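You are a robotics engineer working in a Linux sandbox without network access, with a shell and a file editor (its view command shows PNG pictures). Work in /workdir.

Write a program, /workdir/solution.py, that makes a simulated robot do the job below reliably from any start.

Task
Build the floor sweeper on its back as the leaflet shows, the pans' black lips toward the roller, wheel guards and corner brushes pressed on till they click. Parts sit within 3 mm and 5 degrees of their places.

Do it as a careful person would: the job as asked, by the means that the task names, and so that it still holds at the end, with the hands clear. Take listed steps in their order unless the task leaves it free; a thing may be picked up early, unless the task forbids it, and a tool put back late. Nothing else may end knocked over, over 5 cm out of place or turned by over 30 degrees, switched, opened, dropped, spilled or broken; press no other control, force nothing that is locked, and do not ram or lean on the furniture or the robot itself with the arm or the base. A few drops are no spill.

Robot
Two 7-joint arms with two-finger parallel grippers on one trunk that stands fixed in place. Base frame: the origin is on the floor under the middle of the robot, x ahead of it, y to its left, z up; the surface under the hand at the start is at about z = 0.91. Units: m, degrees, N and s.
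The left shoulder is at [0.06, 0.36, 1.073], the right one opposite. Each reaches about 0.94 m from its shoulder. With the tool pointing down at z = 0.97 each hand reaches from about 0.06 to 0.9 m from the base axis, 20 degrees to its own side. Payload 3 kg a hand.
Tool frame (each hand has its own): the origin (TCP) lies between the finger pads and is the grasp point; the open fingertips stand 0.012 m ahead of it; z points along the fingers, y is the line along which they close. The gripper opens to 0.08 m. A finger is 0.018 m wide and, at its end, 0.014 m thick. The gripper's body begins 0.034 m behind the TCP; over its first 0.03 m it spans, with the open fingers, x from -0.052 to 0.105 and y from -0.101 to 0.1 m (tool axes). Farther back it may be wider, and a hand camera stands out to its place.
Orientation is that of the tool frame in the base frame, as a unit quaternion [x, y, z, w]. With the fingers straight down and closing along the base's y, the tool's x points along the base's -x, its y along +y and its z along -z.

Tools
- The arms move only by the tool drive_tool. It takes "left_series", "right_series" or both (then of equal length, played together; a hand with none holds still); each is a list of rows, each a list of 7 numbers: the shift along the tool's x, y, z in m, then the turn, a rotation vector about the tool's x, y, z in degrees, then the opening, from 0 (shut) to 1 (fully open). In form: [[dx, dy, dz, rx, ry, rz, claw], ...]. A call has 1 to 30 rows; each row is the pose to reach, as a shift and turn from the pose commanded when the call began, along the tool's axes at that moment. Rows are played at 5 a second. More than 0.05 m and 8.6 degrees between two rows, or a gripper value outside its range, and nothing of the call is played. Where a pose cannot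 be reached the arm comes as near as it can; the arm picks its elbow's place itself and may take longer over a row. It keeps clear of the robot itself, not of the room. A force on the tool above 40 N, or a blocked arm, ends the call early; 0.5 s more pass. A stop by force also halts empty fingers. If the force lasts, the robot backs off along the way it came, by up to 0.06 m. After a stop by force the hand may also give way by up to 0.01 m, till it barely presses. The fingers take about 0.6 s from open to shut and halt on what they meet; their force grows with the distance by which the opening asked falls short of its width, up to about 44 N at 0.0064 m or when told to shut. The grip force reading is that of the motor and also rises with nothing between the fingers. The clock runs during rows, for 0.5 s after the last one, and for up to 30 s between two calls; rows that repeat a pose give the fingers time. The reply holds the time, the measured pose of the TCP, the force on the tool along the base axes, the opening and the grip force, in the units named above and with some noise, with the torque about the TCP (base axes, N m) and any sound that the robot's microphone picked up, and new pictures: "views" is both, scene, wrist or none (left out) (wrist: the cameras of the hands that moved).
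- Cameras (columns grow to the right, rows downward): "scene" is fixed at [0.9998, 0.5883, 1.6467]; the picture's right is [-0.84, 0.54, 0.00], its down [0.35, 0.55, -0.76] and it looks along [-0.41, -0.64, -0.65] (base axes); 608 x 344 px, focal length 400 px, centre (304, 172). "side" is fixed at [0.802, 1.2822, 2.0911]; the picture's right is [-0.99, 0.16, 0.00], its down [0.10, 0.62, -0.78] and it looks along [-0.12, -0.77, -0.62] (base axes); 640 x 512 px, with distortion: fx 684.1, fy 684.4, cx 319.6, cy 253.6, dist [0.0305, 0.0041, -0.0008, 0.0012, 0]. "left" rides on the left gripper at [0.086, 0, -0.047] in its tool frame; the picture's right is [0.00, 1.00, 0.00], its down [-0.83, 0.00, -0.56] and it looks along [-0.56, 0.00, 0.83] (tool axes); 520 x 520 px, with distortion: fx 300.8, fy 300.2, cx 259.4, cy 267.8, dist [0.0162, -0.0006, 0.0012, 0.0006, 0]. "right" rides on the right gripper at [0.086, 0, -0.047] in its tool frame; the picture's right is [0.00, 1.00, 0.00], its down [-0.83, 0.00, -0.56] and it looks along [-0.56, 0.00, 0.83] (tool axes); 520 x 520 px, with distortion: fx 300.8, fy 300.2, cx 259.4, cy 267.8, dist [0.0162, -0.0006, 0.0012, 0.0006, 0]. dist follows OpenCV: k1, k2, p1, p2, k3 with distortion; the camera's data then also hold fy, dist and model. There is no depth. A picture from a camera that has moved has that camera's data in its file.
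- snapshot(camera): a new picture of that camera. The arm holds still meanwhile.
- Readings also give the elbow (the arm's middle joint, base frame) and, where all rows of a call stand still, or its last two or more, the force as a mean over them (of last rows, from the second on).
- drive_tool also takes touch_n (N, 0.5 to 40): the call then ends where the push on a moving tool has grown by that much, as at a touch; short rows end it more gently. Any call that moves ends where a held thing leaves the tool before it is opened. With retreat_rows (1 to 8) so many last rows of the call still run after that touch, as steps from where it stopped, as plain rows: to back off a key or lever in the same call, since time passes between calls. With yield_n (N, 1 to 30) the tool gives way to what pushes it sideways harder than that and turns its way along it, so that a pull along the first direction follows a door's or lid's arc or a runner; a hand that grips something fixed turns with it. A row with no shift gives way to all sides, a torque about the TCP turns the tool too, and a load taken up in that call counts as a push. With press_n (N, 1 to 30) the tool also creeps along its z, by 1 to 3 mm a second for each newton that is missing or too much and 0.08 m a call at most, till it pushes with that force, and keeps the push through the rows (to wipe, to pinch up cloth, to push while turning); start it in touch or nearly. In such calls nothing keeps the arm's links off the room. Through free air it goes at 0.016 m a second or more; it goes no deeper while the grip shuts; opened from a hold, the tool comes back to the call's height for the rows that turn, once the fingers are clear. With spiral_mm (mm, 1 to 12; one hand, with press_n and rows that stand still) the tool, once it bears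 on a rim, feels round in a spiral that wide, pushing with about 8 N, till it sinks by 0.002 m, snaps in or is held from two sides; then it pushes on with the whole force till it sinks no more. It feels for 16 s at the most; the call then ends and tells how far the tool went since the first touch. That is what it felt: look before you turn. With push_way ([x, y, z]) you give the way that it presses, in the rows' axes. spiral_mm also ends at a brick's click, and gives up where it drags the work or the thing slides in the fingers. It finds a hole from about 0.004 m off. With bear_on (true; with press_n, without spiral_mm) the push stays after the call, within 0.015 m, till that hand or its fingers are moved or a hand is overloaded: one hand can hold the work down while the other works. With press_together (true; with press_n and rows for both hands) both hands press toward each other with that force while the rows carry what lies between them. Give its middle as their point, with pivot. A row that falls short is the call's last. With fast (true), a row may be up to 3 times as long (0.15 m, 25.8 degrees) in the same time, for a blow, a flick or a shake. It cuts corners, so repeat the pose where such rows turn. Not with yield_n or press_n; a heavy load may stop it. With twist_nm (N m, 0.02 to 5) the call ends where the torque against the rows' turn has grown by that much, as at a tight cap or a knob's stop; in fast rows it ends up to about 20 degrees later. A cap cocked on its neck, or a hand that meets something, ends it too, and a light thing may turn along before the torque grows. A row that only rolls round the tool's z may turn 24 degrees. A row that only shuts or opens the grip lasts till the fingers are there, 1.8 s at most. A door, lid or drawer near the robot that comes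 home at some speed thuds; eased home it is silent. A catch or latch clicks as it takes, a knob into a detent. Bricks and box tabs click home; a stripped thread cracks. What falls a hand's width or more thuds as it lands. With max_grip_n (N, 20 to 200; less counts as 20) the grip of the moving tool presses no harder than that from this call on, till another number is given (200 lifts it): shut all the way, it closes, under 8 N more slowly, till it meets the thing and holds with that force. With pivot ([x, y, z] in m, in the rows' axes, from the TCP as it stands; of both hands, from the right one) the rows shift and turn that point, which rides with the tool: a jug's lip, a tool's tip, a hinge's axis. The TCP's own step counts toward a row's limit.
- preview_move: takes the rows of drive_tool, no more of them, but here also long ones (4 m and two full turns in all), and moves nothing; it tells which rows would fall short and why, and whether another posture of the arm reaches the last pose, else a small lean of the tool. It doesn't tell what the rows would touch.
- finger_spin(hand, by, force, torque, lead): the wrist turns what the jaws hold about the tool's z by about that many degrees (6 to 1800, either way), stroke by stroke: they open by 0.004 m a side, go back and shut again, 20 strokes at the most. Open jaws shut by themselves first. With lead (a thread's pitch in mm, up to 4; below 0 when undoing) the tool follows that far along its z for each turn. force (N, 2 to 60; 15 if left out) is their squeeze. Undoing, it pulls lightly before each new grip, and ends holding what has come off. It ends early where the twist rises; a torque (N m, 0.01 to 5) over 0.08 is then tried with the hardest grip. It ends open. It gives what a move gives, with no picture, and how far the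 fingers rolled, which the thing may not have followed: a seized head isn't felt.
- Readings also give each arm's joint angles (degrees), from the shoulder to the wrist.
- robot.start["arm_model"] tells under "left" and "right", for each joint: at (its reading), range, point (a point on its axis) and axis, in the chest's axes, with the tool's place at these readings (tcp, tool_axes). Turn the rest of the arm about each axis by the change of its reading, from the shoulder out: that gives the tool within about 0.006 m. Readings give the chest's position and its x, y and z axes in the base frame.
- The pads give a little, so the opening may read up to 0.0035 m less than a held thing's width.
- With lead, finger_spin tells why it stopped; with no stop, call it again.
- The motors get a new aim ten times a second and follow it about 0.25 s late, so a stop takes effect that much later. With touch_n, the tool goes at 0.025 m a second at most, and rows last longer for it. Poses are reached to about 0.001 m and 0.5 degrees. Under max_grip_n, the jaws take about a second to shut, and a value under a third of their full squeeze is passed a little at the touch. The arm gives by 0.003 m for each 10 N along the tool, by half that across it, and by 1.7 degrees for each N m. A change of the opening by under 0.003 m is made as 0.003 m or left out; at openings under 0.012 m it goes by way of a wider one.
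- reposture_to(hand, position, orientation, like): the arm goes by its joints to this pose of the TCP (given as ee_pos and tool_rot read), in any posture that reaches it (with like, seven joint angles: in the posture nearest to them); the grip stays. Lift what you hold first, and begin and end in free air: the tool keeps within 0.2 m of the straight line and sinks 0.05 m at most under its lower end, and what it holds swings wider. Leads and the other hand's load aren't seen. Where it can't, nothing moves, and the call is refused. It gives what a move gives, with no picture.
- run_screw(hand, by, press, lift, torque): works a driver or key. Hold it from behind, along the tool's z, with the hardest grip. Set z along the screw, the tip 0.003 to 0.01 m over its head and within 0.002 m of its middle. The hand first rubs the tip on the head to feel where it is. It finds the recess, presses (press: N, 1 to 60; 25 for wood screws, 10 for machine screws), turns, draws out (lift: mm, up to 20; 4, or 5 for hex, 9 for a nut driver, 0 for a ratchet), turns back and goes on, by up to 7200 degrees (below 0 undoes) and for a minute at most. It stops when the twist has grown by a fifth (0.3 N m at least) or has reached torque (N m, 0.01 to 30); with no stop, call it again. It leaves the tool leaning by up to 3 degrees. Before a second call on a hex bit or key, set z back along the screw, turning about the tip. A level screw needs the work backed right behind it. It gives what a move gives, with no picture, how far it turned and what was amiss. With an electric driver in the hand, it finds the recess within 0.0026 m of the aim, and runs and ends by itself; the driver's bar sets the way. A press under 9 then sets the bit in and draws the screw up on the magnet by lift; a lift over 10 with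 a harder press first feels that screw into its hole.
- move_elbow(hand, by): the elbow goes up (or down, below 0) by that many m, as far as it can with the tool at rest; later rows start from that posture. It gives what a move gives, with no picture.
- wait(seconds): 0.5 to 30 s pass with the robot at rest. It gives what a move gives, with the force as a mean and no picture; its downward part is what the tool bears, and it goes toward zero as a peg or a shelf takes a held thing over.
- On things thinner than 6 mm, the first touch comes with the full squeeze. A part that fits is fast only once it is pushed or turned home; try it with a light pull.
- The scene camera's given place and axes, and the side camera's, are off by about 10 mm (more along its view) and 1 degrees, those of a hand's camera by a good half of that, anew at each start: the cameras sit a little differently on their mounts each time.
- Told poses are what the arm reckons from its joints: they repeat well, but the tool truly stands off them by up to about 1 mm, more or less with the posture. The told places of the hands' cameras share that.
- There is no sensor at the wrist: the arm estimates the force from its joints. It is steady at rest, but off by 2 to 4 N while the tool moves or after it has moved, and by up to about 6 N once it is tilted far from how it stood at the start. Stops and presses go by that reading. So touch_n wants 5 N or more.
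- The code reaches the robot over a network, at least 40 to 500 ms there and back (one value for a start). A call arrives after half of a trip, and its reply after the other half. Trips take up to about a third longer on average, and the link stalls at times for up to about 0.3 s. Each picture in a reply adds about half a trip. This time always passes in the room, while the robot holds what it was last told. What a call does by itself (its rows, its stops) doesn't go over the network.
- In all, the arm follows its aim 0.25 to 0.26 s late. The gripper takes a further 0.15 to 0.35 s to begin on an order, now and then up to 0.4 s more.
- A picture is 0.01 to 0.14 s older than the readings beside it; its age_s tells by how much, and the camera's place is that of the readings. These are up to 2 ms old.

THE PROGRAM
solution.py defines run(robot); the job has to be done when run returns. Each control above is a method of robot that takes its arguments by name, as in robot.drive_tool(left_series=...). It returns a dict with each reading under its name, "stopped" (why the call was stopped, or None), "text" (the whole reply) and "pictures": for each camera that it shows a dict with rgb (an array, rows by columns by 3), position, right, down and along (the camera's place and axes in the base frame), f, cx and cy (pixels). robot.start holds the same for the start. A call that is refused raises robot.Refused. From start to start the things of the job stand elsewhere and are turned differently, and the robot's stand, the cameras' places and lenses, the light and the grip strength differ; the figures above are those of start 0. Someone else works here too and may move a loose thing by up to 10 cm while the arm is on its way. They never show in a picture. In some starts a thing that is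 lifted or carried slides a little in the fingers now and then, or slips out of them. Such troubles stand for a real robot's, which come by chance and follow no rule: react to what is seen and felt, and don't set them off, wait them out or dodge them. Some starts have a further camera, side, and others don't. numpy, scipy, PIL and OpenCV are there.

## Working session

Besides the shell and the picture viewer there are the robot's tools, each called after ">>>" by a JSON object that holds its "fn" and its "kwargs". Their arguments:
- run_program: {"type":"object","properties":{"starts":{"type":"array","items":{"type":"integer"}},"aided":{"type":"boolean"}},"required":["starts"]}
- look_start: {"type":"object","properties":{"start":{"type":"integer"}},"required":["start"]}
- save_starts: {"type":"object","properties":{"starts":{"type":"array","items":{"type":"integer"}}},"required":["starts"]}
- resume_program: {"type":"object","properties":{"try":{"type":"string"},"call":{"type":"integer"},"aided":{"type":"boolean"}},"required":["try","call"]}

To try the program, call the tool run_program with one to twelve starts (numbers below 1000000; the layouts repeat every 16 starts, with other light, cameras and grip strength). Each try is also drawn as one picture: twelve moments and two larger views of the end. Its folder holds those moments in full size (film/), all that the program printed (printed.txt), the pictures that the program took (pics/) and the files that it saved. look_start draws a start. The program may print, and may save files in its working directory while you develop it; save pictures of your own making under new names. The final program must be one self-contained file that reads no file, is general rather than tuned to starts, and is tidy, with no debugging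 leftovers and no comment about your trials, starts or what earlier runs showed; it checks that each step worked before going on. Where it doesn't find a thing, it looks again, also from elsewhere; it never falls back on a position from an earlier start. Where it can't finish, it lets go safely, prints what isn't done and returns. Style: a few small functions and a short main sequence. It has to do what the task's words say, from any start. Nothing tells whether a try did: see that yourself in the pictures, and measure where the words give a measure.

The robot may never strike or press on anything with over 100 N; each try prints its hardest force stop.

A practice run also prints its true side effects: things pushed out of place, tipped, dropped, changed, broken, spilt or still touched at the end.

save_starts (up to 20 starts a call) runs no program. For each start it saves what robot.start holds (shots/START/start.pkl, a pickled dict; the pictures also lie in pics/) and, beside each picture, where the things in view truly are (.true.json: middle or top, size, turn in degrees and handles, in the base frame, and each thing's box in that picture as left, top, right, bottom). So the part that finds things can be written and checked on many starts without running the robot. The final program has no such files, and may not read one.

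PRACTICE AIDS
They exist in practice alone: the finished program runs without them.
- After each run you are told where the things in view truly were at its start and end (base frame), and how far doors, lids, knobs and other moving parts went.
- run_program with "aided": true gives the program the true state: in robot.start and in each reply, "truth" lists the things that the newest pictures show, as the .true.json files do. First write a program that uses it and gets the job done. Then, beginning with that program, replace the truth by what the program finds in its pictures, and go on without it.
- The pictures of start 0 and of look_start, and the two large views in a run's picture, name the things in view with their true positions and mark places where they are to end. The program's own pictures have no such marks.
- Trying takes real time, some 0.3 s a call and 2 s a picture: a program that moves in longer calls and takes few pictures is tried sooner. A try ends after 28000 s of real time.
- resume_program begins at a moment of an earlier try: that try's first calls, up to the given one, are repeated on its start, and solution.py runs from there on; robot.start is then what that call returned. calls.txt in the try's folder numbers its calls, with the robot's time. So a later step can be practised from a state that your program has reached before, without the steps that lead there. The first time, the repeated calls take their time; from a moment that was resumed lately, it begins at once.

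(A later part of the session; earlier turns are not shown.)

```bash
cd /workdir && cat src/a_geom.py src/b_vision.py
```

```text
"""Builds the floor sweeper: comb, roller, pans, wheels, wheel guards and corner brushes.

Poses are 4 x 4 matrices in the base frame. Shapes are written in mm, all else is in m.
Parts are found by their colours and then measured by fitting their shapes to the edges
that a hand camera sees: on the counter, again in the fingers, and at last in their places.
"""
import copy
import functools
import itertools
from collections import Counter, namedtuple
from dataclasses import dataclass, field

import cv2
import numpy as np
from scipy.ndimage import uniform_filter1d
from scipy.optimize import least_squares, linear_sum_assignment
from scipy.spatial import ConvexHull
from scipy.spatial.transform import Rotation

MM = 0.001
COUNTER_Z = 0.91


# ---------------------------------------------------------------- poses

def shift(x=0.0, y=0.0, z=0.0):
    pose = np.eye(4)
    pose[:3, 3] = x, y, z
    return pose


def turn(x=0.0, y=0.0, z=0.0):
    """The turn by a rotation vector in degrees."""
    pose = np.eye(4)
    pose[:3, :3] = cv2.Rodrigues(np.radians([x, y, z]))[0]
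    return pose


def from_steps(steps):
    """The pose for a shift in m and a rotation vector in degrees."""
    return shift(*steps[:3]) @ turn(*steps[3:])


def to_steps(pose):
    return np.r_[pose[:3, 3], Rotation.from_matrix(pose[:3, :3]).as_rotvec(degrees=True)]


def inverse(pose):
    return np.linalg.inv(pose)


def moved(pose, points):
    return np.asarray(points) @ pose[:3, :3].T + pose[:3, 3]


def at(pose):
    return pose[:3, 3]


def heading(vector):
    return np.degrees(np.arctan2(vector[1], vector[0]))


def apart(a, b):
    return np.linalg.norm(at(a) - at(b))


def unit(vectors):
    return vectors / np.maximum(np.linalg.norm(vectors, axis=-1, keepdims=True), 1e-12)


def first(entry):
    return entry[0]


def ramp(values, low, high):
    return np.clip((values - low) / (high - low), 0, 1)


# ---------------------------------------------------------------- shapes

class Solid:
    """A convex piece of one material, with points along its edges."""

    def __init__(self, corners_mm, material):
        self.material = material
        self.corners = np.array(corners_mm, float) * MM
        hull = ConvexHull(self.corners)
        self.planes = np.unique(hull.equations.round(6), axis=0)
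        self.middle = self.corners.mean(0)
        self.radius = np.linalg.norm(self.corners - self.middle, axis=1).max()
        self.edges = np.vstack([self._edge_points(hull, a, b) for a in range(len(hull.simplices))
                                for b in hull.neighbors[a] if a < b
                                and hull.equations[a, :3] @ hull.equations[b, :3] < 0.9999])

    def _edge_points(self, hull, a, b):
        """Rows of: point, direction of the edge, and the normals of its two faces."""
        start, end = self.corners[np.intersect1d(hull.simplices[a], hull.simplices[b])]
        count = int(np.clip(np.linalg.norm(end - start) / (2.5 * MM), 1, 40))
        points = start + np.outer((np.arange(count) + 0.5) / count, end - start)
        rest = np.r_[unit(end - start), hull.equations[a, :3], hull.equations[b, :3]]
        return np.c_[points, np.tile(rest, (count, 1))]

    def entry(self, eye, rays):
        """How far along each unit ray the solid begins; infinite where the ray misses it."""
        reach = np.full(len(rays), np.inf)
        way = self.middle - eye
        near = way @ way - (rays @ way) ** 2 < self.radius ** 2
        if near.any():
            slope = rays[near] @ self.planes[:, :3].T
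            meet = -(self.planes[:, :3] @ eye + self.planes[:, 3]) / np.where(slope == 0, 1e-12, slope)
            enters = np.where(slope < 0, meet, -np.inf).max(1)
            leaves = np.where(slope >= 0, meet, np.inf).min(1)
            reach[near] = np.where((enters < leaves) & (enters > 0), enters, np.inf)
        return reach

    def top(self, pose, x, y):
        """The highest z of the solid, set at a pose, over places x, y; minus infinity beside it."""
        a, b, c, d = (self.planes @ inverse(pose)).T
        z = -(np.multiply.outer(x, a) + np.multiply.outer(y, b) + d) / np.where(abs(c) < 1e-6, 1e-6, c)
        upper = z[..., c > -1e-6].min(-1)
        return np.where(upper >= z[..., c <= -1e-6].max(-1), upper, -np.inf)


def box(x, y, z, material):
    """A box; a single number for a side stands for that far either way."""
    spans = [(-span, span) if np.isscalar(span) else span for span in (x, y, z)]
    return Solid(list(itertools.product(*spans)), material)


def lathe(axis, rings, material, middle=(0, 0, 0), sides=32):
    """A round piece about the axis 0, 1 or 2, from rings of (place along it, radius)."""
    angles = np.linspace(0, 2 * np.pi, sides, endpoint=False)
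    corners = [(radius * np.cos(a), radius * np.sin(a), place) for place, radius in rings for a in angles]
    return Solid(np.roll(corners, axis + 1, axis=1) + middle, material)


def mirrored(solids, axis):
    """The solids, and their mirror images across the axis."""
    flip = np.where(np.arange(3) == axis, -1, 1)
    return solids + [Solid(solid.corners / MM * flip, solid.material) for solid in solids]


def pin(x, y, foot):
    """A polished pin, whose side mirrors the red round it."""
    return [lathe(2, [(foot, 3.9), (foot + 8, 3.9)], "red", (x, y, 0), 12),
            lathe(2, [(foot + 8, 4), (foot + 9.4, 3)], "pin", (x, y, 0), 16)]


def housing_shape():
    quarter = [box((86, 90), (4.5, 53.5), (28, 40), "red"), box((86, 90), (62.5, 88), (28, 40), "red"),
               box((121, 125), (62.5, 88), (28, 40), "red"), box((62, 86), (7, 9), (4, 9), "red"),
               box((93, 117), (92, 115), (29, 32), "red"),
               lathe(2, [(29, 12), (32, 12)], "red", (105, 115, 0), 24), *pin(105, 115, 32)]
    side = [box((86, 90), 88, (4, 28), "red"), box((121, 125), 88, (4, 28), "red"),
            box((121, 125), 53.5, (28, 40), "red"), box((96, 121), 10, (4, 40), "red"), *pin(105.5, 0, 40)]
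    end = [box(125, (88, 92), (4, 40), "red"), box(86, (26, 29), (4, 13), "red"),
           box(119, (92, 96), (11, 24), "plain")]
    return [box(125, 92, (0, 4), "red"), *mirrored(mirrored(quarter, 1) + side, 0), *mirrored(end, 1)]


def guard_shape():
    return [*mirrored([box((10, 23.5), 92, (0, 4), "black")], 0), *mirrored([box(10, (83, 92), (0, 4), "black")], 1),
            box(10, 33.3, (0, 4), "black"), box(14, 16.5, (4, 14), "black")]


def pan_shape():
    return [box(85, 28.5, (34, 36), "grey"), *mirrored([box((83, 85), 28.5, (0, 34), "grey")], 0),
            box(83, (26.5, 28.5), (0, 34), "grey"), box(83, (-24, 26.5), (0, 2), "plain"),
            box(21, 3.5, (36, 47.5), "grey"), box(77.5, (-28.6, -21.5), (33.9, 36.2), "black")]


def wheel_shape():
    return [lathe(1, [(-7, 22.5), (-5.5, 24), (5.5, 24), (7, 22.5)], "tyre"),
            lathe(1, [(-7.1, 18), (7.1, 18)], "hub"),
            lathe(1, [(-15, 4.5), (-12.5, 7), (12.5, 7), (15, 4.5)], "hub", sides=16),
            lathe(1, [(-19, 3.5), (19, 3.5)], "pin", sides=16)]


def roller_shape():
    end = [lathe(0, [(74, 10.5), (79, 10.5)], "wood", sides=24), lathe(0, [(79, 4), (92.5, 4)], "vague", sides=12),
           lathe(0, [(92.5, 3.9), (94, 3.9)], "steel", sides=64)]
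    return [lathe(0, [(-76.5, 21), (76.5, 21)], "black"), *mirrored(end, 0)]


LEAFLET_LEAN = 0.5
SHAPES = {
    "housing": housing_shape(),
    "comb": [box(85, 6, (0, 4.5), "yellow"),
             Solid([(x, side * y, z) for x in (-83.7, 83.7) for y, z in ((6, 4.5), (5.75, 9)) for side in (1, -1)], "yellow")],
    "roller": roller_shape(),
    "cradle": [box(94, 26.5, (0, 5), "wood"), *mirrored([box((85, 92), 16, (5, 27), "wood"),
               *mirrored([box((85, 92), (4.5, 16), (27, 34), "wood")], 1)], 0)],
    "pan": pan_shape(),
    "wheel": wheel_shape(),
    "rack": [box(145, 26, (0, 5), "wood"), *mirrored([box(140, (15.5, 21.5), (5, 28), "wood"), *mirrored(
        [box((42.5, 109.5), (15.5, 21.5), (28, 35), "wood"), box((118.5, 140), (15.5, 21.5), (28, 35), "wood")], 0),
        box(33.5, (15.5, 21.5), (28, 35), "wood")], 1)],
    "guard": guard_shape(),
    "brush": [lathe(2, [(0, 11.5), (1.5, 13), (9.5, 13)], "blue", sides=72), lathe(2, [(9.5, 11.2), (21, 18), (23, 9)], "bristle")],
    "leaflet": [Solid([(x, y, z) for x in (-216, 216) for y, z in ((0, 0), (270 * LEAFLET_LEAN, 270), (170, 0))], "plain"),
                box(600, (175, 300), (0, 500), "plain")],
    "bottle": [lathe(2, [(0, 40), (170, 40)], "plain", sides=12)],
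}


# ---------------------------------------------------------------- pictures

# Mixes of red, green and blue that are higher on a material than beside it.
SIGNATURES = {"red": (1, -1, 0), "yellow": (0, 1, -1), "blue": (-1, 0, 1), "wood": (1, 0, -1),
              "black": (-0.33, -0.33, -0.33), "bristle": (-0.2, -0.2, -0.6)}
# The same for one material in front of another.
PAIR_SIGNATURES = {("pin", "red"): (-1, 1, 0), ("tyre", "red"): (-1, 1, 0), ("hub", "red"): (-1, 1, 0),
                   ("steel", "red"): (-1, 1, 0), ("grey", "red"): (-1, 1, 0), ("black", "red"): (-1, 0.3, 0),
                   ("yellow", "red"): (-0.5, 1, -0.5), ("wood", "red"): (-0.6, 1, -0.2), ("bristle", "red"): (-1, 1, 0),
                   ("black", "wood"): (-1, 0, 0.3), ("bristle", "black"): (0.33, 0.33, 0.33),
                   ("tyre", "wood"): (-1, 0, 1), ("pin", "wood"): (-1, 0, 1), ("steel", "wood"): (-1, 0, 1),
                   ("hub", "tyre"): (1, 0, -0.5), ("tyre", "hub"): (-1, 0, 0.5), ("bristle", "blue"): (1, 0, -1),
                   ("grey", "black"): (0.33, 0.33, 0.33), ("tyre", "black"): (0.33, 0.33, 0.33)}
UNSURE = {"grey", "tyre", "hub", "steel"}

# Edges in a shape's own frame: points on them, their ways along and outward, and their signatures.
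Outline = namedtuple("Outline", "points along outward signatures")
Fit = namedtuple("Fit", "pose score")


def camera_pose(picture):
    pose = shift(*picture["position"])
    pose[:3, :3] = Rotation.from_matrix(np.column_stack([picture[k] for k in ("right", "down", "along")])).as_matrix()
    return pose


def blurred(image, width):
    return cv2.GaussianBlur(image, (0, 0), width)


def balanced(rgb):
    """The picture, scaled so that the counter is a neutral grey of about 1."""
    image = rgb.astype(np.float32)
    pixels = image[::4, ::4].reshape(-1, 3)
    pixels = pixels[(np.ptp(pixels, axis=1) < 0.3 * pixels.max(1)) & (pixels.max(1) < 250)]
    bright = pixels[pixels.sum(1) >= np.percentile(pixels.sum(1), 70)]
    return image / np.median(bright, axis=0)


class View:
    """A picture with its camera. For a hand camera, tool is the hand's pose and blind what hides things."""

    def __init__(self, picture, camera, tool=None, blind=()):
        self.picture, self.camera, self.tool, self.blind = picture, camera, tool, list(blind)
        self.focal = np.array([picture["f"], picture.get("fy", picture["f"])])
        self.centre = np.array([picture["cx"], picture["cy"]])
        self.dist = np.array(picture.get("dist", np.zeros(5)))
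        self.image = blurred(balanced(picture["rgb"]), 0.8)
        self.size = np.array(self.image.shape[1::-1])

    def clear(self):
        """A map of where the fingers hide nothing."""
        clear = np.ones(self.image.shape[:2], np.uint8)
        for solids, pose in self.blind:
            for solid in solids:
                cv2.fillConvexPoly(clear, cv2.convexHull(self.project(moved(pose, solid.corners))[0].astype(np.int32)), 0)
        return clear

    def project(self, points):
        """The pixels of points, and which of them lie in the picture."""
        local = moved(inverse(self.camera), points)
        x, y = np.moveaxis(np.clip(local[..., :2] / np.maximum(local[..., 2:], 0.005), -3, 3), -1, 0)
        k1, k2, p1, p2, k3 = self.dist
        rr = x * x + y * y
        bulge = 1 + rr * (k1 + rr * (k2 + rr * k3))
        pixels = self.centre + self.focal * np.stack([x * bulge + 2 * p1 * x * y + p2 * (rr + 2 * x * x),
                                                      y * bulge + 2 * p2 * x * y + p1 * (rr + 2 * y * y)], -1)
        return pixels, (local[..., 2] > 0.01) & (rr < 3) & ((pixels > 5) & (pixels < self.size - 6)).all(-1)


def sample(image, pixels):
    return cv2.remap(image, pixels.astype(np.float32), None, cv2.INTER_LINEAR, borderMode=cv2.BORDER_REPLICATE)


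def first_hits(eye, points, things):
    """For rays from the eye through points: the distance and the material of what they meet first."""
    reach, material = np.full(len(points), np.inf), np.full(len(points), "", object)
    for solids, pose in things:
        local_eye, rays = moved(inverse(pose), eye), unit(points - eye) @ pose[:3, :3]
        for solid in solids:
            entry = solid.entry(local_eye, rays)
            material[entry < reach] = solid.material
            reach = np.minimum(reach, entry)
    return reach, material


def signature(front, behind):
    """The colour mix that falls across an edge, then 1 if it may as well rise; None if there is no edge."""
    if (front, behind) in PAIR_SIGNATURES:
        return (*PAIR_SIGNATURES[front, behind], 0)
    if front in SIGNATURES and front != behind:
        return (*SIGNATURES[front], 0)
    if front in UNSURE:
        return 0.33, 0.33, 0.33, 1
    return None


def outline(view, solids, pose, others):
    """The edges of a shape that the view should show."""
    edges = np.vstack([solid.edges for solid in solids])
    front = np.repeat([solid.material for solid in solids], [len(solid.edges) for solid in solids])
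    points, along, normal_a, normal_b = np.split(edges, 4, axis=1)
    sight = points - moved(inverse(pose), at(view.camera))
    faces_a, faces_b = (normal_a * sight).sum(1) < 0, (normal_b * sight).sum(1) < 0
    crease = faces_a & faces_b & (((normal_a * normal_b).sum(1) < 0.1) & (front == "grey"))
    keep = ((faces_a != faces_b) | crease) & view.project(moved(pose, points))[1]
    points, along, sight, front, crease = points[keep], along[keep], sight[keep], front[keep], crease[keep]
    outward = unit(np.cross(along, sight))
    outward *= np.sign((outward * (normal_a + normal_b)[keep]).sum(1))[:, None]
    distance = np.linalg.norm(sight, axis=1)
    beside = points + outward * (1.5 * distance / view.focal[0])[:, None]
    reach, material = first_hits(at(view.camera), moved(pose, np.r_[points, beside]),
                                 [(solids, pose), *others, *view.blind])
    (reach_on, reach_beside), behind = np.split(reach, 2), material[len(points):]
    signatures = [signature(a, b) for a, b in zip(front, behind)]
    flush = (front == behind) & ~crease & (reach_beside < distance + 3 * MM)
    keep = (reach_on > distance - 0.7 * MM) & (reach_beside > distance - 4 * MM) & (behind != "vague") & ~flush
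    keep &= np.array([s is not None for s in signatures], bool)
    return Outline(points[keep], along[keep], outward[keep], np.array([s for s, k in zip(signatures, keep) if k]).reshape(-1, 4))


def in_picture(view, edges, pose):
    """The pixels of edges at a pose, and the ways along them and out across them."""
    pixels, ahead, beside = (view.project(moved(pose, edges.points + way * 0.1 * MM))[0] for way in (0, edges.along, edges.outward))
    along = unit(ahead - pixels)
    across = along[:, ::-1] * [1, -1]
    return pixels, along, across * np.sign((across * (beside - pixels)).sum(1))[:, None]


def contrast(inner, outer, signatures):
    """How far the colour falls from inside an edge to outside it, in the way that is expected there."""
    fall = ((inner - outer) * signatures[..., :3]).sum(-1)
    return np.where(signatures[..., 3] > 0, abs(fall), fall)


def differ(inner, outer, signatures):
    """How surely the broad colours on the two sides of edges differ as expected, and not by shading alone."""
    mix = signatures[..., :3] - signatures[..., :3].mean(-1, keepdims=True)
    a, b = ((colour * mix).sum(-1) / (colour.sum(-1) + 0.3) for colour in (inner, outer))
    hue = ramp((a - b + 0.015) / (np.maximum(abs(a), abs(b)) + 0.015), 0.3, 0.5)
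    return hue * ramp(contrast(inner, outer, signatures) / (inner + outer + 0.3).mean(-1), 0, 0.02)


def share(found, edges):
    """The share of the edges that were found, where those along y weigh as much as all others."""
    weights = np.c_[edges.along[:, 1] ** 2, 1 - edges.along[:, 1] ** 2]
    return np.sqrt(((found @ weights + 0.15) / (weights.sum(0) + 0.5)).prod(-1))


def find_edges(view, edges, pose, window):
    """Looks across each expected edge: the pixel found, the way across it, and how clear it is."""
    pixels, along, across = in_picture(view, edges, pose)
    steps = np.arange(-window - 7, window + 8)
    line = pixels[:, None] + steps[None, :, None] * across[:, None]
    colours = sum(sample(view.image, line + k * along[:, None]) for k in (-1.5, 0, 1.5)) / 3
    broad, signatures = uniform_filter1d(colours, 5, axis=1), edges.signatures[:, None]
    fall = contrast(colours[:, 5:-7], colours[:, 7:-5], signatures)
    clarity = fall[:, 1:-1] / (colours[:, 7:-7].mean(2) + 0.15)
    clarity = np.clip(clarity, 0, 0.4) * (fall[:, 1:-1] >= np.maximum(fall[:, :-2], fall[:, 2:]))
    real = differ(broad[:, 3:-11], broad[:, 11:-3], signatures)
    rows, best = np.arange(len(pixels)), (real * np.sqrt(clarity) * np.exp(-(steps[7:-7] / (window + 1)) ** 2)).argmax(1)
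    before, top, after = fall[rows, best], fall[rows, best + 1], fall[rows, best + 2]
    offset = best - window + np.clip(0.5 * (before - after) / np.minimum(before - 2 * top + after, -1e-6), -1, 1)
    return pixels + offset[:, None] * across, across, (real * ramp(clarity, 0.02, 0.08))[rows, best]


def misses(view, edges, pose, found, across):
    """How many pixels the edges that were found lie from those at a pose, and how a step of the pose moves these."""
    relative = inverse(view.camera) @ pose
    local = moved(relative, edges.points)
    pull = np.c_[across, -(across * local[:, :2]).sum(1) / local[:, 2]] * view.focal[0] / local[:, 2:] @ relative[:3, :3]
    miss = ((found - view.project(moved(pose, edges.points))[0]) * across).sum(1)
    return miss, np.c_[pull, np.radians(np.cross(edges.points, pull))]


def joined(rows):
    return [np.concatenate(column) for column in zip(*rows)]


def fit(views, solids, guess, doubt, others=(), windows=(12, 8, 5, 3, 2)):
    """Fits a shape to the edges in views. Doubt is the guess's, in mm and degrees along its own axes."""
    pose, doubt = guess, np.r_[np.array(doubt[:3]) * MM, doubt[3:]]
    for window in windows:
        seen = [(view, edges) for view in views if len((edges := outline(view, solids, pose, others)).points) >= 8]
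        if not seen:
            return Fit(guess, 0.0)
        found = [find_edges(view, edges, pose, window) for view, edges in seen]
        clarity = joined(found)[2]
        for scale in (window, window / 2, window / 4, window / 4):
            miss, slopes = joined(misses(*entry, pose, *lines[:2]) for entry, lines in zip(seen, found))
            weight = clarity / (1 + (miss / scale) ** 2) ** 2 / (1 + scale)
            normal = slopes.T @ (slopes * weight[:, None]) + np.diag(doubt ** -2)
            back = to_steps(inverse(pose) @ guess) / doubt ** 2
            pose = pose @ from_steps(np.linalg.solve(normal, slopes.T @ (weight * miss) + back))
    return Fit(pose, share(clarity * (abs(miss) < 1.5), Outline(*joined(edges for _, edges in seen))))


def grid(x=(0,), y=(0,), z=(0,), roll=(0,), pitch=(0,), yaw=(0,)):
    """All poses that these shifts in mm and turns in degrees combine to."""
    steps = np.array(list(itertools.product(x, y, z, roll, pitch, yaw)), float)
    poses = np.tile(np.eye(4), (len(steps), 1, 1))
    poses[:, :3, :3], poses[:, :3, 3] = Rotation.from_rotvec(steps[:, 3:], degrees=True).as_matrix(), steps[:, :3] * MM
    return poses


def rate(view, solids, guess, trials, others=(), count=150):
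    """For trial poses round a guess: about what share of a shape's edges the view shows, and where these lie."""
    edges = outline(view, solids, guess, others)
    if len(edges.points) < 8:
        return np.zeros(len(trials)), np.zeros((len(trials), 1))
    edges = Outline(*(rows[::len(rows) // count + 1] for rows in edges))
    across = in_picture(view, edges, guess)[2]

    def rate_some(poses):
        pixels, inside = view.project(edges.points @ poses[:, :3, :3].swapaxes(1, 2) + poses[:, None, :3, 3])
        inner, outer = (sample(view.image, pixels + side * across) for side in (-3, 3))
        clarity = ramp(contrast(inner, outer, edges.signatures) / (inner + outer + 0.3).mean(2), 0.015, 0.06)
        return share(inside * clarity * differ(inner, outer, edges.signatures), edges), (pixels * across).sum(2)

    return joined(rate_some(trials[k:k + 100]) for k in range(0, len(trials), 100))


def hunt(view, solids, guess, trials, doubt, others=(), count=3):
    """Fits a shape from a guess, and from those trial poses round it at which the view shows most of its edges."""
    fits = [fit([view], solids, guess, doubt, others, (8, 5, 3, 2))]
    merits, offsets = rate(view, solids, guess, trials, others)
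    for _ in range(count):
        best = merits.argmax()
        if merits[best] > 0:
            fits.append(fit([view], solids, trials[best], doubt, others, (6, 4, 3, 2)))
            merits[((offsets - offsets[best]) ** 2).mean(1) < 16] = 0
    return max(fits, key=lambda found: found.score)
```

```bash
cd /workdir && cat src/c_search.py src/d_arm.py
```

```text
# ---------------------------------------------------------------- finding things

# A mark: a clue shows at this height on these patches (x, y, length, width) and not on those; in mm.
Mark = namedtuple("Mark", "clue height on off")


def rim(length, width, gap=3, band=6):
    """Four patches round a rectangle."""
    return [*[(0, s * (width + band + 2 * gap) / 2, length, band) for s in (1, -1)],
            *[(s * (length + band + 2 * gap) / 2, 0, band, width) for s in (1, -1)]]


def corners_of(x, y, length, width):
    return [(a * x, b * y, length, width) for a in (1, -1) for b in (1, -1)]


MARKS = {
    "bottle": [Mark("green", 20, [(0, 0, 50, 50)], []), Mark("green", 100, [(0, 0, 50, 50)], [])],
    "housing": [Mark("red", 30, [(0, 0, 250, 184)], rim(250, 184, 8, 25)),
                Mark("red", 33, corners_of(105, 112, 22, 26), corners_of(60, 120, 40, 20) + corners_of(150, 80, 24, 40))],
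    "comb": [Mark("yellow", 6, [(0, 0, 168, 10)], rim(170, 12, 4, 8))],
    "roller": [Mark("dark", 30, [(0, 0, 156, 38)], rim(160, 50, 8, 10))],
    "rack": [Mark("wood", 25, [(0, 19, 280, 8), (0, -19, 280, 8)], rim(290, 56, 10, 10))],
    "cradle": [Mark("wood", 8, [(87, 0, 14, 52), (-87, 0, 14, 52), (0, 24, 160, 6), (0, -24, 160, 6)], rim(188, 54, 8, 10)),
               Mark("dark", 30, [(0, 0, 156, 38)], rim(160, 50, 8, 10))],
    "guard": [Mark("dark", 3, [(17, 0, 10, 180), (-17, 0, 10, 180), (0, 0, 24, 60)], rim(47, 184)),
              Mark("dark", 3, [(0, 0, 44, 60), (0, 88, 44, 6), (0, -88, 44, 6)], [(0, 58, 14, 42), (0, -58, 14, 42)])],
    "pan": [Mark("dark", 36, [(0, 0, 154, 4)], [(0, 13, 160, 10), (0, -13, 160, 10), (88, 0, 10, 14), (-88, 0, 10, 14)])],
    "brush": [Mark("blue", 6, [(0, 0, 26, 26)], rim(34, 34, 4, 6)), Mark("tuft", 22, [(0, 0, 26, 26)], rim(40, 40, 4, 6))],
}


def clue_in(view, clue):
    """A map from 0 to 1 of a colour or texture that gives things away."""
    red, green, blue = cv2.split(view.image)
    total = red + green + blue + 0.1
    warm = np.minimum(red - blue, green - blue) / total
    if clue == "green":
        return ramp((green - np.maximum(red, blue)) / total, 0.05, 0.12)
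    if clue == "red":
        return ramp(np.minimum(red - green, red - 2 * green + blue) / total, 0.02, 0.08)
    if clue == "yellow":
        return ramp(warm, 0.15, 0.23)
    if clue == "wood":
        return ramp(warm, 0.035, 0.07) * ramp((red - green) / total, 0.01, 0.04) * (warm < 0.22)
    if clue == "blue":
        return ramp((blue - red) / total, 0.06, 0.14)
    light = cv2.blur(cv2.dilate(cv2.blur(total, (5, 5)), np.ones((61, 61), np.uint8)), (61, 61))
    if clue == "dark":
        colour = np.maximum.reduce([abs(red - green), abs(green - blue), abs(blue - red)]) / (total + 0.3)
        return (1 - ramp(total / light, 0.3, 0.55)) * (1 - ramp(colour, 0.07, 0.14))
    if clue == "tuft":
        rough = blurred(abs(total - blurred(total, 2)), 3) / light
        return ramp(1 - total / light, 0.15, 0.35) * ramp(rough, 0.004, 0.015)
    return np.clip((blurred(total, 1.5) - blurred(total, 5)) / light, -0.05, 0.05) * view.clear


def clue_map(views, clue, points):
    """A clue at points in the room, as the mean over the views that show them; near views count more."""
    total, weights = 0.0, 1e-9
    for view in views:
        pixels, inside = view.project(points)
        weight = inside * sample(view.clear, pixels) / ((points - at(view.camera)) ** 2).sum(-1) ** 2
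        total, weights = total + weight * sample(clue_in(view, clue), pixels), weights + weight
    return (total / weights).astype(np.float32)


def stencil(patches, yaw, cell):
    """A kernel that takes the mean over turned patches."""
    half = int(max((np.hypot(abs(x) + a / 2, abs(y) + b / 2) for x, y, a, b in patches), default=0) * MM / cell) + 1
    kernel = np.zeros((2 * half + 1, 2 * half + 1), np.uint8)
    for x, y, length, width in patches:
        corners = [(x + a * length / 2, y + b * width / 2, 0) for a, b in ((1, 1), (1, -1), (-1, -1), (-1, 1))]
        pixels = moved(turn(z=yaw), corners)[:, :2] * MM / cell + half
        cv2.fillConvexPoly(kernel, (pixels * 16).round().astype(np.int32), 1, shift=4)
    return kernel.astype(np.float32) / max(kernel.sum(), 1)


def search(views, marks, frame, size, yaws, count, cell=2.5 * MM):
    """The likeliest places of a thing on the counter round a frame, best first, as (merit, pose)."""
    xs, ys = (np.arange(-half, half, cell) for half in size)
    ground = np.stack([*np.meshgrid(xs, ys), np.zeros((len(ys), len(xs)))], -1)
    maps = {key: clue_map(views, key[0], moved(frame, ground + (0, 0, key[1] * MM))) for key in {m[:2] for m in marks}}
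    merits = np.ones((len(yaws), len(ys), len(xs)), np.float32)
    for merit, yaw in zip(merits, yaws):
        for mark in marks:
            on, off = (cv2.filter2D(maps[mark[:2]], -1, stencil(patches, yaw, cell), borderType=cv2.BORDER_CONSTANT)
                       for patches in (mark.on, mark.off))
            merit *= np.maximum(on - off, 0) ** (1 / len(marks))
    found, best = [], merits.max(0)
    for _ in range(count):
        row, column = np.unravel_index(best.argmax(), best.shape)
        yaw = yaws[merits[:, row, column].argmax()]
        found.append((best[row, column], frame @ shift(xs[column], ys[row]) @ turn(z=yaw)))
        cv2.circle(best, (int(column), int(row)), int(0.025 / cell), 0, -1)
    return found


def find_leaflet(views, housing, cell=5 * MM):
    """The leaflet leans behind the housing, on the plane where its print agrees between the views."""
    xs, heights = np.meshgrid(np.arange(-0.6, 0.6, cell), np.arange(0, 0.25, cell))
    sheet = np.stack([xs, heights * LEAFLET_LEAN, heights], -1)
    columns, found = abs(np.subtract.outer(np.arange(-0.21, 0.2101, cell), (-0.136, 0, 0.136))).min(1) < 0.041, []
    prints = [clue_in(view, "print") for view in views]
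    for y, yaw in itertools.product(np.arange(0.13, 0.42, cell), range(-8, 9, 2)):
        foot = housing @ shift(y=y) @ turn(z=yaw)
        seen = [view.project(moved(foot, sheet)) for view in views]
        layers = np.array([sample(image, pixels) * inside for image, (pixels, inside) in zip(prints, seen)])
        agreement = np.convolve((layers.sum(0) ** 2 - (layers ** 2).sum(0)).sum(0), columns, "same")
        found.append((agreement.max(), foot @ shift(x=xs[0, agreement.argmax()])))
    return max(found, key=first)[1]


# ---------------------------------------------------------------- arms

DOWN = turn(y=180)
OPEN = 0.08
STRETCH = 0.7185  # from shoulder to wrist
FELL_SHORT = "it fell short"
HAND = [Solid([(a * x, b * y, z) for x, y, z in ((15, 93, -34.5), (18, 98, -37), (19, 101, -43), (22, 102, -70), (32, 100, -110))
               for a in (1, -1) for b in (1, -1)], "vague"),
        box((-52, -20), 17, (-80, -42), "vague"), box((70, 107), 16, (-84, -47), "vague")]


@functools.cache
def fingers(width, margin=0.0):
    """The two fingers at an opening, in the tool's frame."""
    inner = width / MM / 2
    rings = [(12 + margin, 9, 14), (-5, 9, 14.5), (-20, 11, 22), (-36, 11, 25)]
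    return mirrored([Solid([(side * (half + margin), y, z) for z, half, thick in pair for side in (1, -1)
                            for y in (inner - margin, inner + thick + margin)], "vague")
                     for pair in itertools.pairwise(rings)], 1)


def skin(solids):
    """Points on the edges of solids, and on their faces toward z."""
    x, y = np.mgrid[-110:110:7, -110:110:7].reshape(2, -1) * MM
    points = np.vstack([rows for s in solids for rows in (s.corners, s.edges[::2, :3], np.c_[x, y, s.top(np.eye(4), x, y)])])
    return points[np.isfinite(points[:, 2])]


@functools.cache
def jaws_skin(width):
    return skin(fingers(width))


HAND_SKIN = skin(HAND)


def stance(point, yaw, lean=(0, 0, 0)):
    """A tool's pose: a yaw, 0 with the camera toward -x, then a lean from straight down as a rotation vector."""
    return shift(*point) @ turn(z=yaw) @ turn(*lean) @ DOWN


def yaw_and_lean(pose):
    axis = np.cross([0, 0, -1], pose[:3, 2])
    lean = unit(axis) * np.degrees(np.arctan2(np.linalg.norm(axis), -pose[2, 2]))
    yaw = heading((turn(*-lean) @ pose @ DOWN)[:3, 0])
    return yaw, moved(turn(z=-yaw), lean)


class Arm:
    def __init__(self, robot, side):
        self.robot, self.side = robot, side
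        self.outward = 1 if side == "left" else -1
        self.shoulder = np.add(robot.start["chest position"], robot.start["arm_model"][side]["point"][1])
        self.read(robot.start)
        self.aim, self.opening, self.heard = self.pose, OPEN, ""
        self.told_mount = inverse(self.pose) @ camera_pose(robot.start["pictures"][side])
        self.mount = self.told_mount
        self.load, self.held, self.span, self.origin = None, None, None, None

    def read(self, reply):
        self.pose = shift(*reply[self.side + "_ee_pos"])
        self.pose[:3, :3] = Rotation.from_quat(reply[self.side + "_tool_rot"]).as_matrix()
        self.width = reply[self.side + "_width"]
        self.reply = reply

    def holds(self):
        return self.load is not None and 0.6 < self.width / (self.span * MM) < 1.4

    def body(self):
        """Points on the hand and on what it holds, in the tool's frame."""
        load = [moved(self.held, solid.edges[:, :3]) for solid in SHAPES[self.load.kind]] if self.load else []
        return np.vstack([HAND_SKIN, jaws_skin(round(self.width, 3)), *load])

    def wrist(self, poses):
        """For poses: the wrist's distance from the shoulder, and the last joint's angle from its middle."""
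        x, y, z = np.einsum("...ij,...i->j...", poses[..., :3, :3], poses[..., :3, 3] - self.shoulder)
        return np.hypot(np.hypot(x, y) - 0.088, z - 0.207), (heading((-x, -y)) - 180 + 45 * self.outward) % 360 - 180

    def reaches(self, poses):
        distance, twist = self.wrist(poses)
        return (0.235 < distance) & (distance < STRETCH) & (abs(twist) < 154)

    def drawn_to(self, pose, nearest=0.0):
        """The pose, shifted level toward or away from the shoulder as far as the arm's length asks."""
        outward = unit((at(pose) - self.shoulder) * (1, 1, 0))
        for _ in range(4):
            distance = self.wrist(pose)[0]
            pose = shift(*outward * (np.clip(distance, nearest, STRETCH - 0.2 * MM) - distance)) @ pose
        return pose

    def between(self, start, goal, pace):
        """Poses along the straight way to the goal, turning the way that the last joint allows."""
        (yaw_a, lean_a), (yaw_b, lean_b) = yaw_and_lean(start), yaw_and_lean(goal)
        swing = heading(at(goal) - self.shoulder) - heading(at(start) - self.shoulder)
        rough = self.wrist(goal)[1] - self.wrist(start)[1] + swing
        spin = rough + (yaw_b - yaw_a - rough + 180) % 360 - 180
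        count = int(max(apart(start, goal) / pace, (abs(spin) + np.linalg.norm(lean_b - lean_a)) / 7.5)) + 1
        return [stance(at(start) + k * (at(goal) - at(start)), yaw_a + k * spin, lean_a + k * (lean_b - lean_a))
                for k in np.arange(1, count + 1) / count]

    def path(self, *poses, pace=0.04):
        return [pose for a, b in itertools.pairwise(poses) for pose in self.between(a, b, pace)]

    def play(self, poses, **options):
        """Drives through poses, a row for each. Returns why it did not get to the end, or None."""
        patience = 0 if "press_n" in options else 2
        while poses:
            origin, batch, poses = inverse(self.aim), self.between(self.aim, poses[0], 0.045) + poses[1:22], poses[22:]
            rows = [[*to_steps(origin @ pose).tolist(), self.opening / OPEN] for pose in batch]
            self.read(self.robot.drive_tool(**{self.side + "_series": rows}, **options))
            self.heard += str(self.reply.get("heard", ""))
            miss = to_steps(inverse(batch[-1]) @ self.pose)
            off = max(np.linalg.norm(miss[:3]) / (1.5 * MM), np.linalg.norm(miss[3:]))
            stopped = self.reply["stopped"]
            # Rows count from the commanded pose, which is not told; it lies between the asked and the measured one.
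            self.aim = self.pose if stopped or off > 1 else batch[-1] @ from_steps(0.4 * miss)
            if stopped or off > 3 and not patience:
                return stopped or FELL_SHORT
            if off > 3:
                note("short", from_steps(miss))
                poses, patience = batch[-1:] + poses, patience - 1
        return None

    def move(self, *goals, pace=0.04, **options):
        return self.play(self.path(self.aim, *goals, pace=pace), **options)

    def press(self, force, rows=10, **options):
        """Pushes straight down with a force."""
        return self.play([self.aim] * rows, press_n=force, push_way=(-self.aim[2, :3]).tolist(), **options)

    def grip(self, opening):
        self.opening = opening
        self.play([self.aim] * 2)

    def view(self, picture):
        margin = 8 if self.mount is self.told_mount else 1.5
        tool = camera_pose(picture) @ inverse(self.told_mount)
        return View(picture, tool @ self.mount, tool, [(fingers(round(self.width, 3), margin), tool)])

    def look(self):
        view = self.view(self.robot.snapshot(camera=self.side)["pictures"][self.side])
        if self.load:
            self.load.pose = view.tool @ self.held
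        return view

    def tucked(self, bearing):
        """A pose over everything and near the shoulder, in a direction from it."""
        return stance(self.shoulder + moved(turn(z=bearing), (0.32, 0, 0.02)), bearing)

    def parked(self):
        return self.tucked(70 * self.outward)

    def is_wound(self):
        """Whether the first joint has gone the long way round, which raising the elbow of the tucked arm undoes."""
        return abs(self.reply[self.side + "_joint angles"][0]) > 140

    def raise_elbow(self):
        self.read(self.robot.move_elbow(hand=self.side, by=0.3))
        note("unwound", self.side, self.reply[self.side + "_joint angles"], inverse(self.aim) @ self.pose, self.reply["stopped"])
        self.aim = self.pose
```

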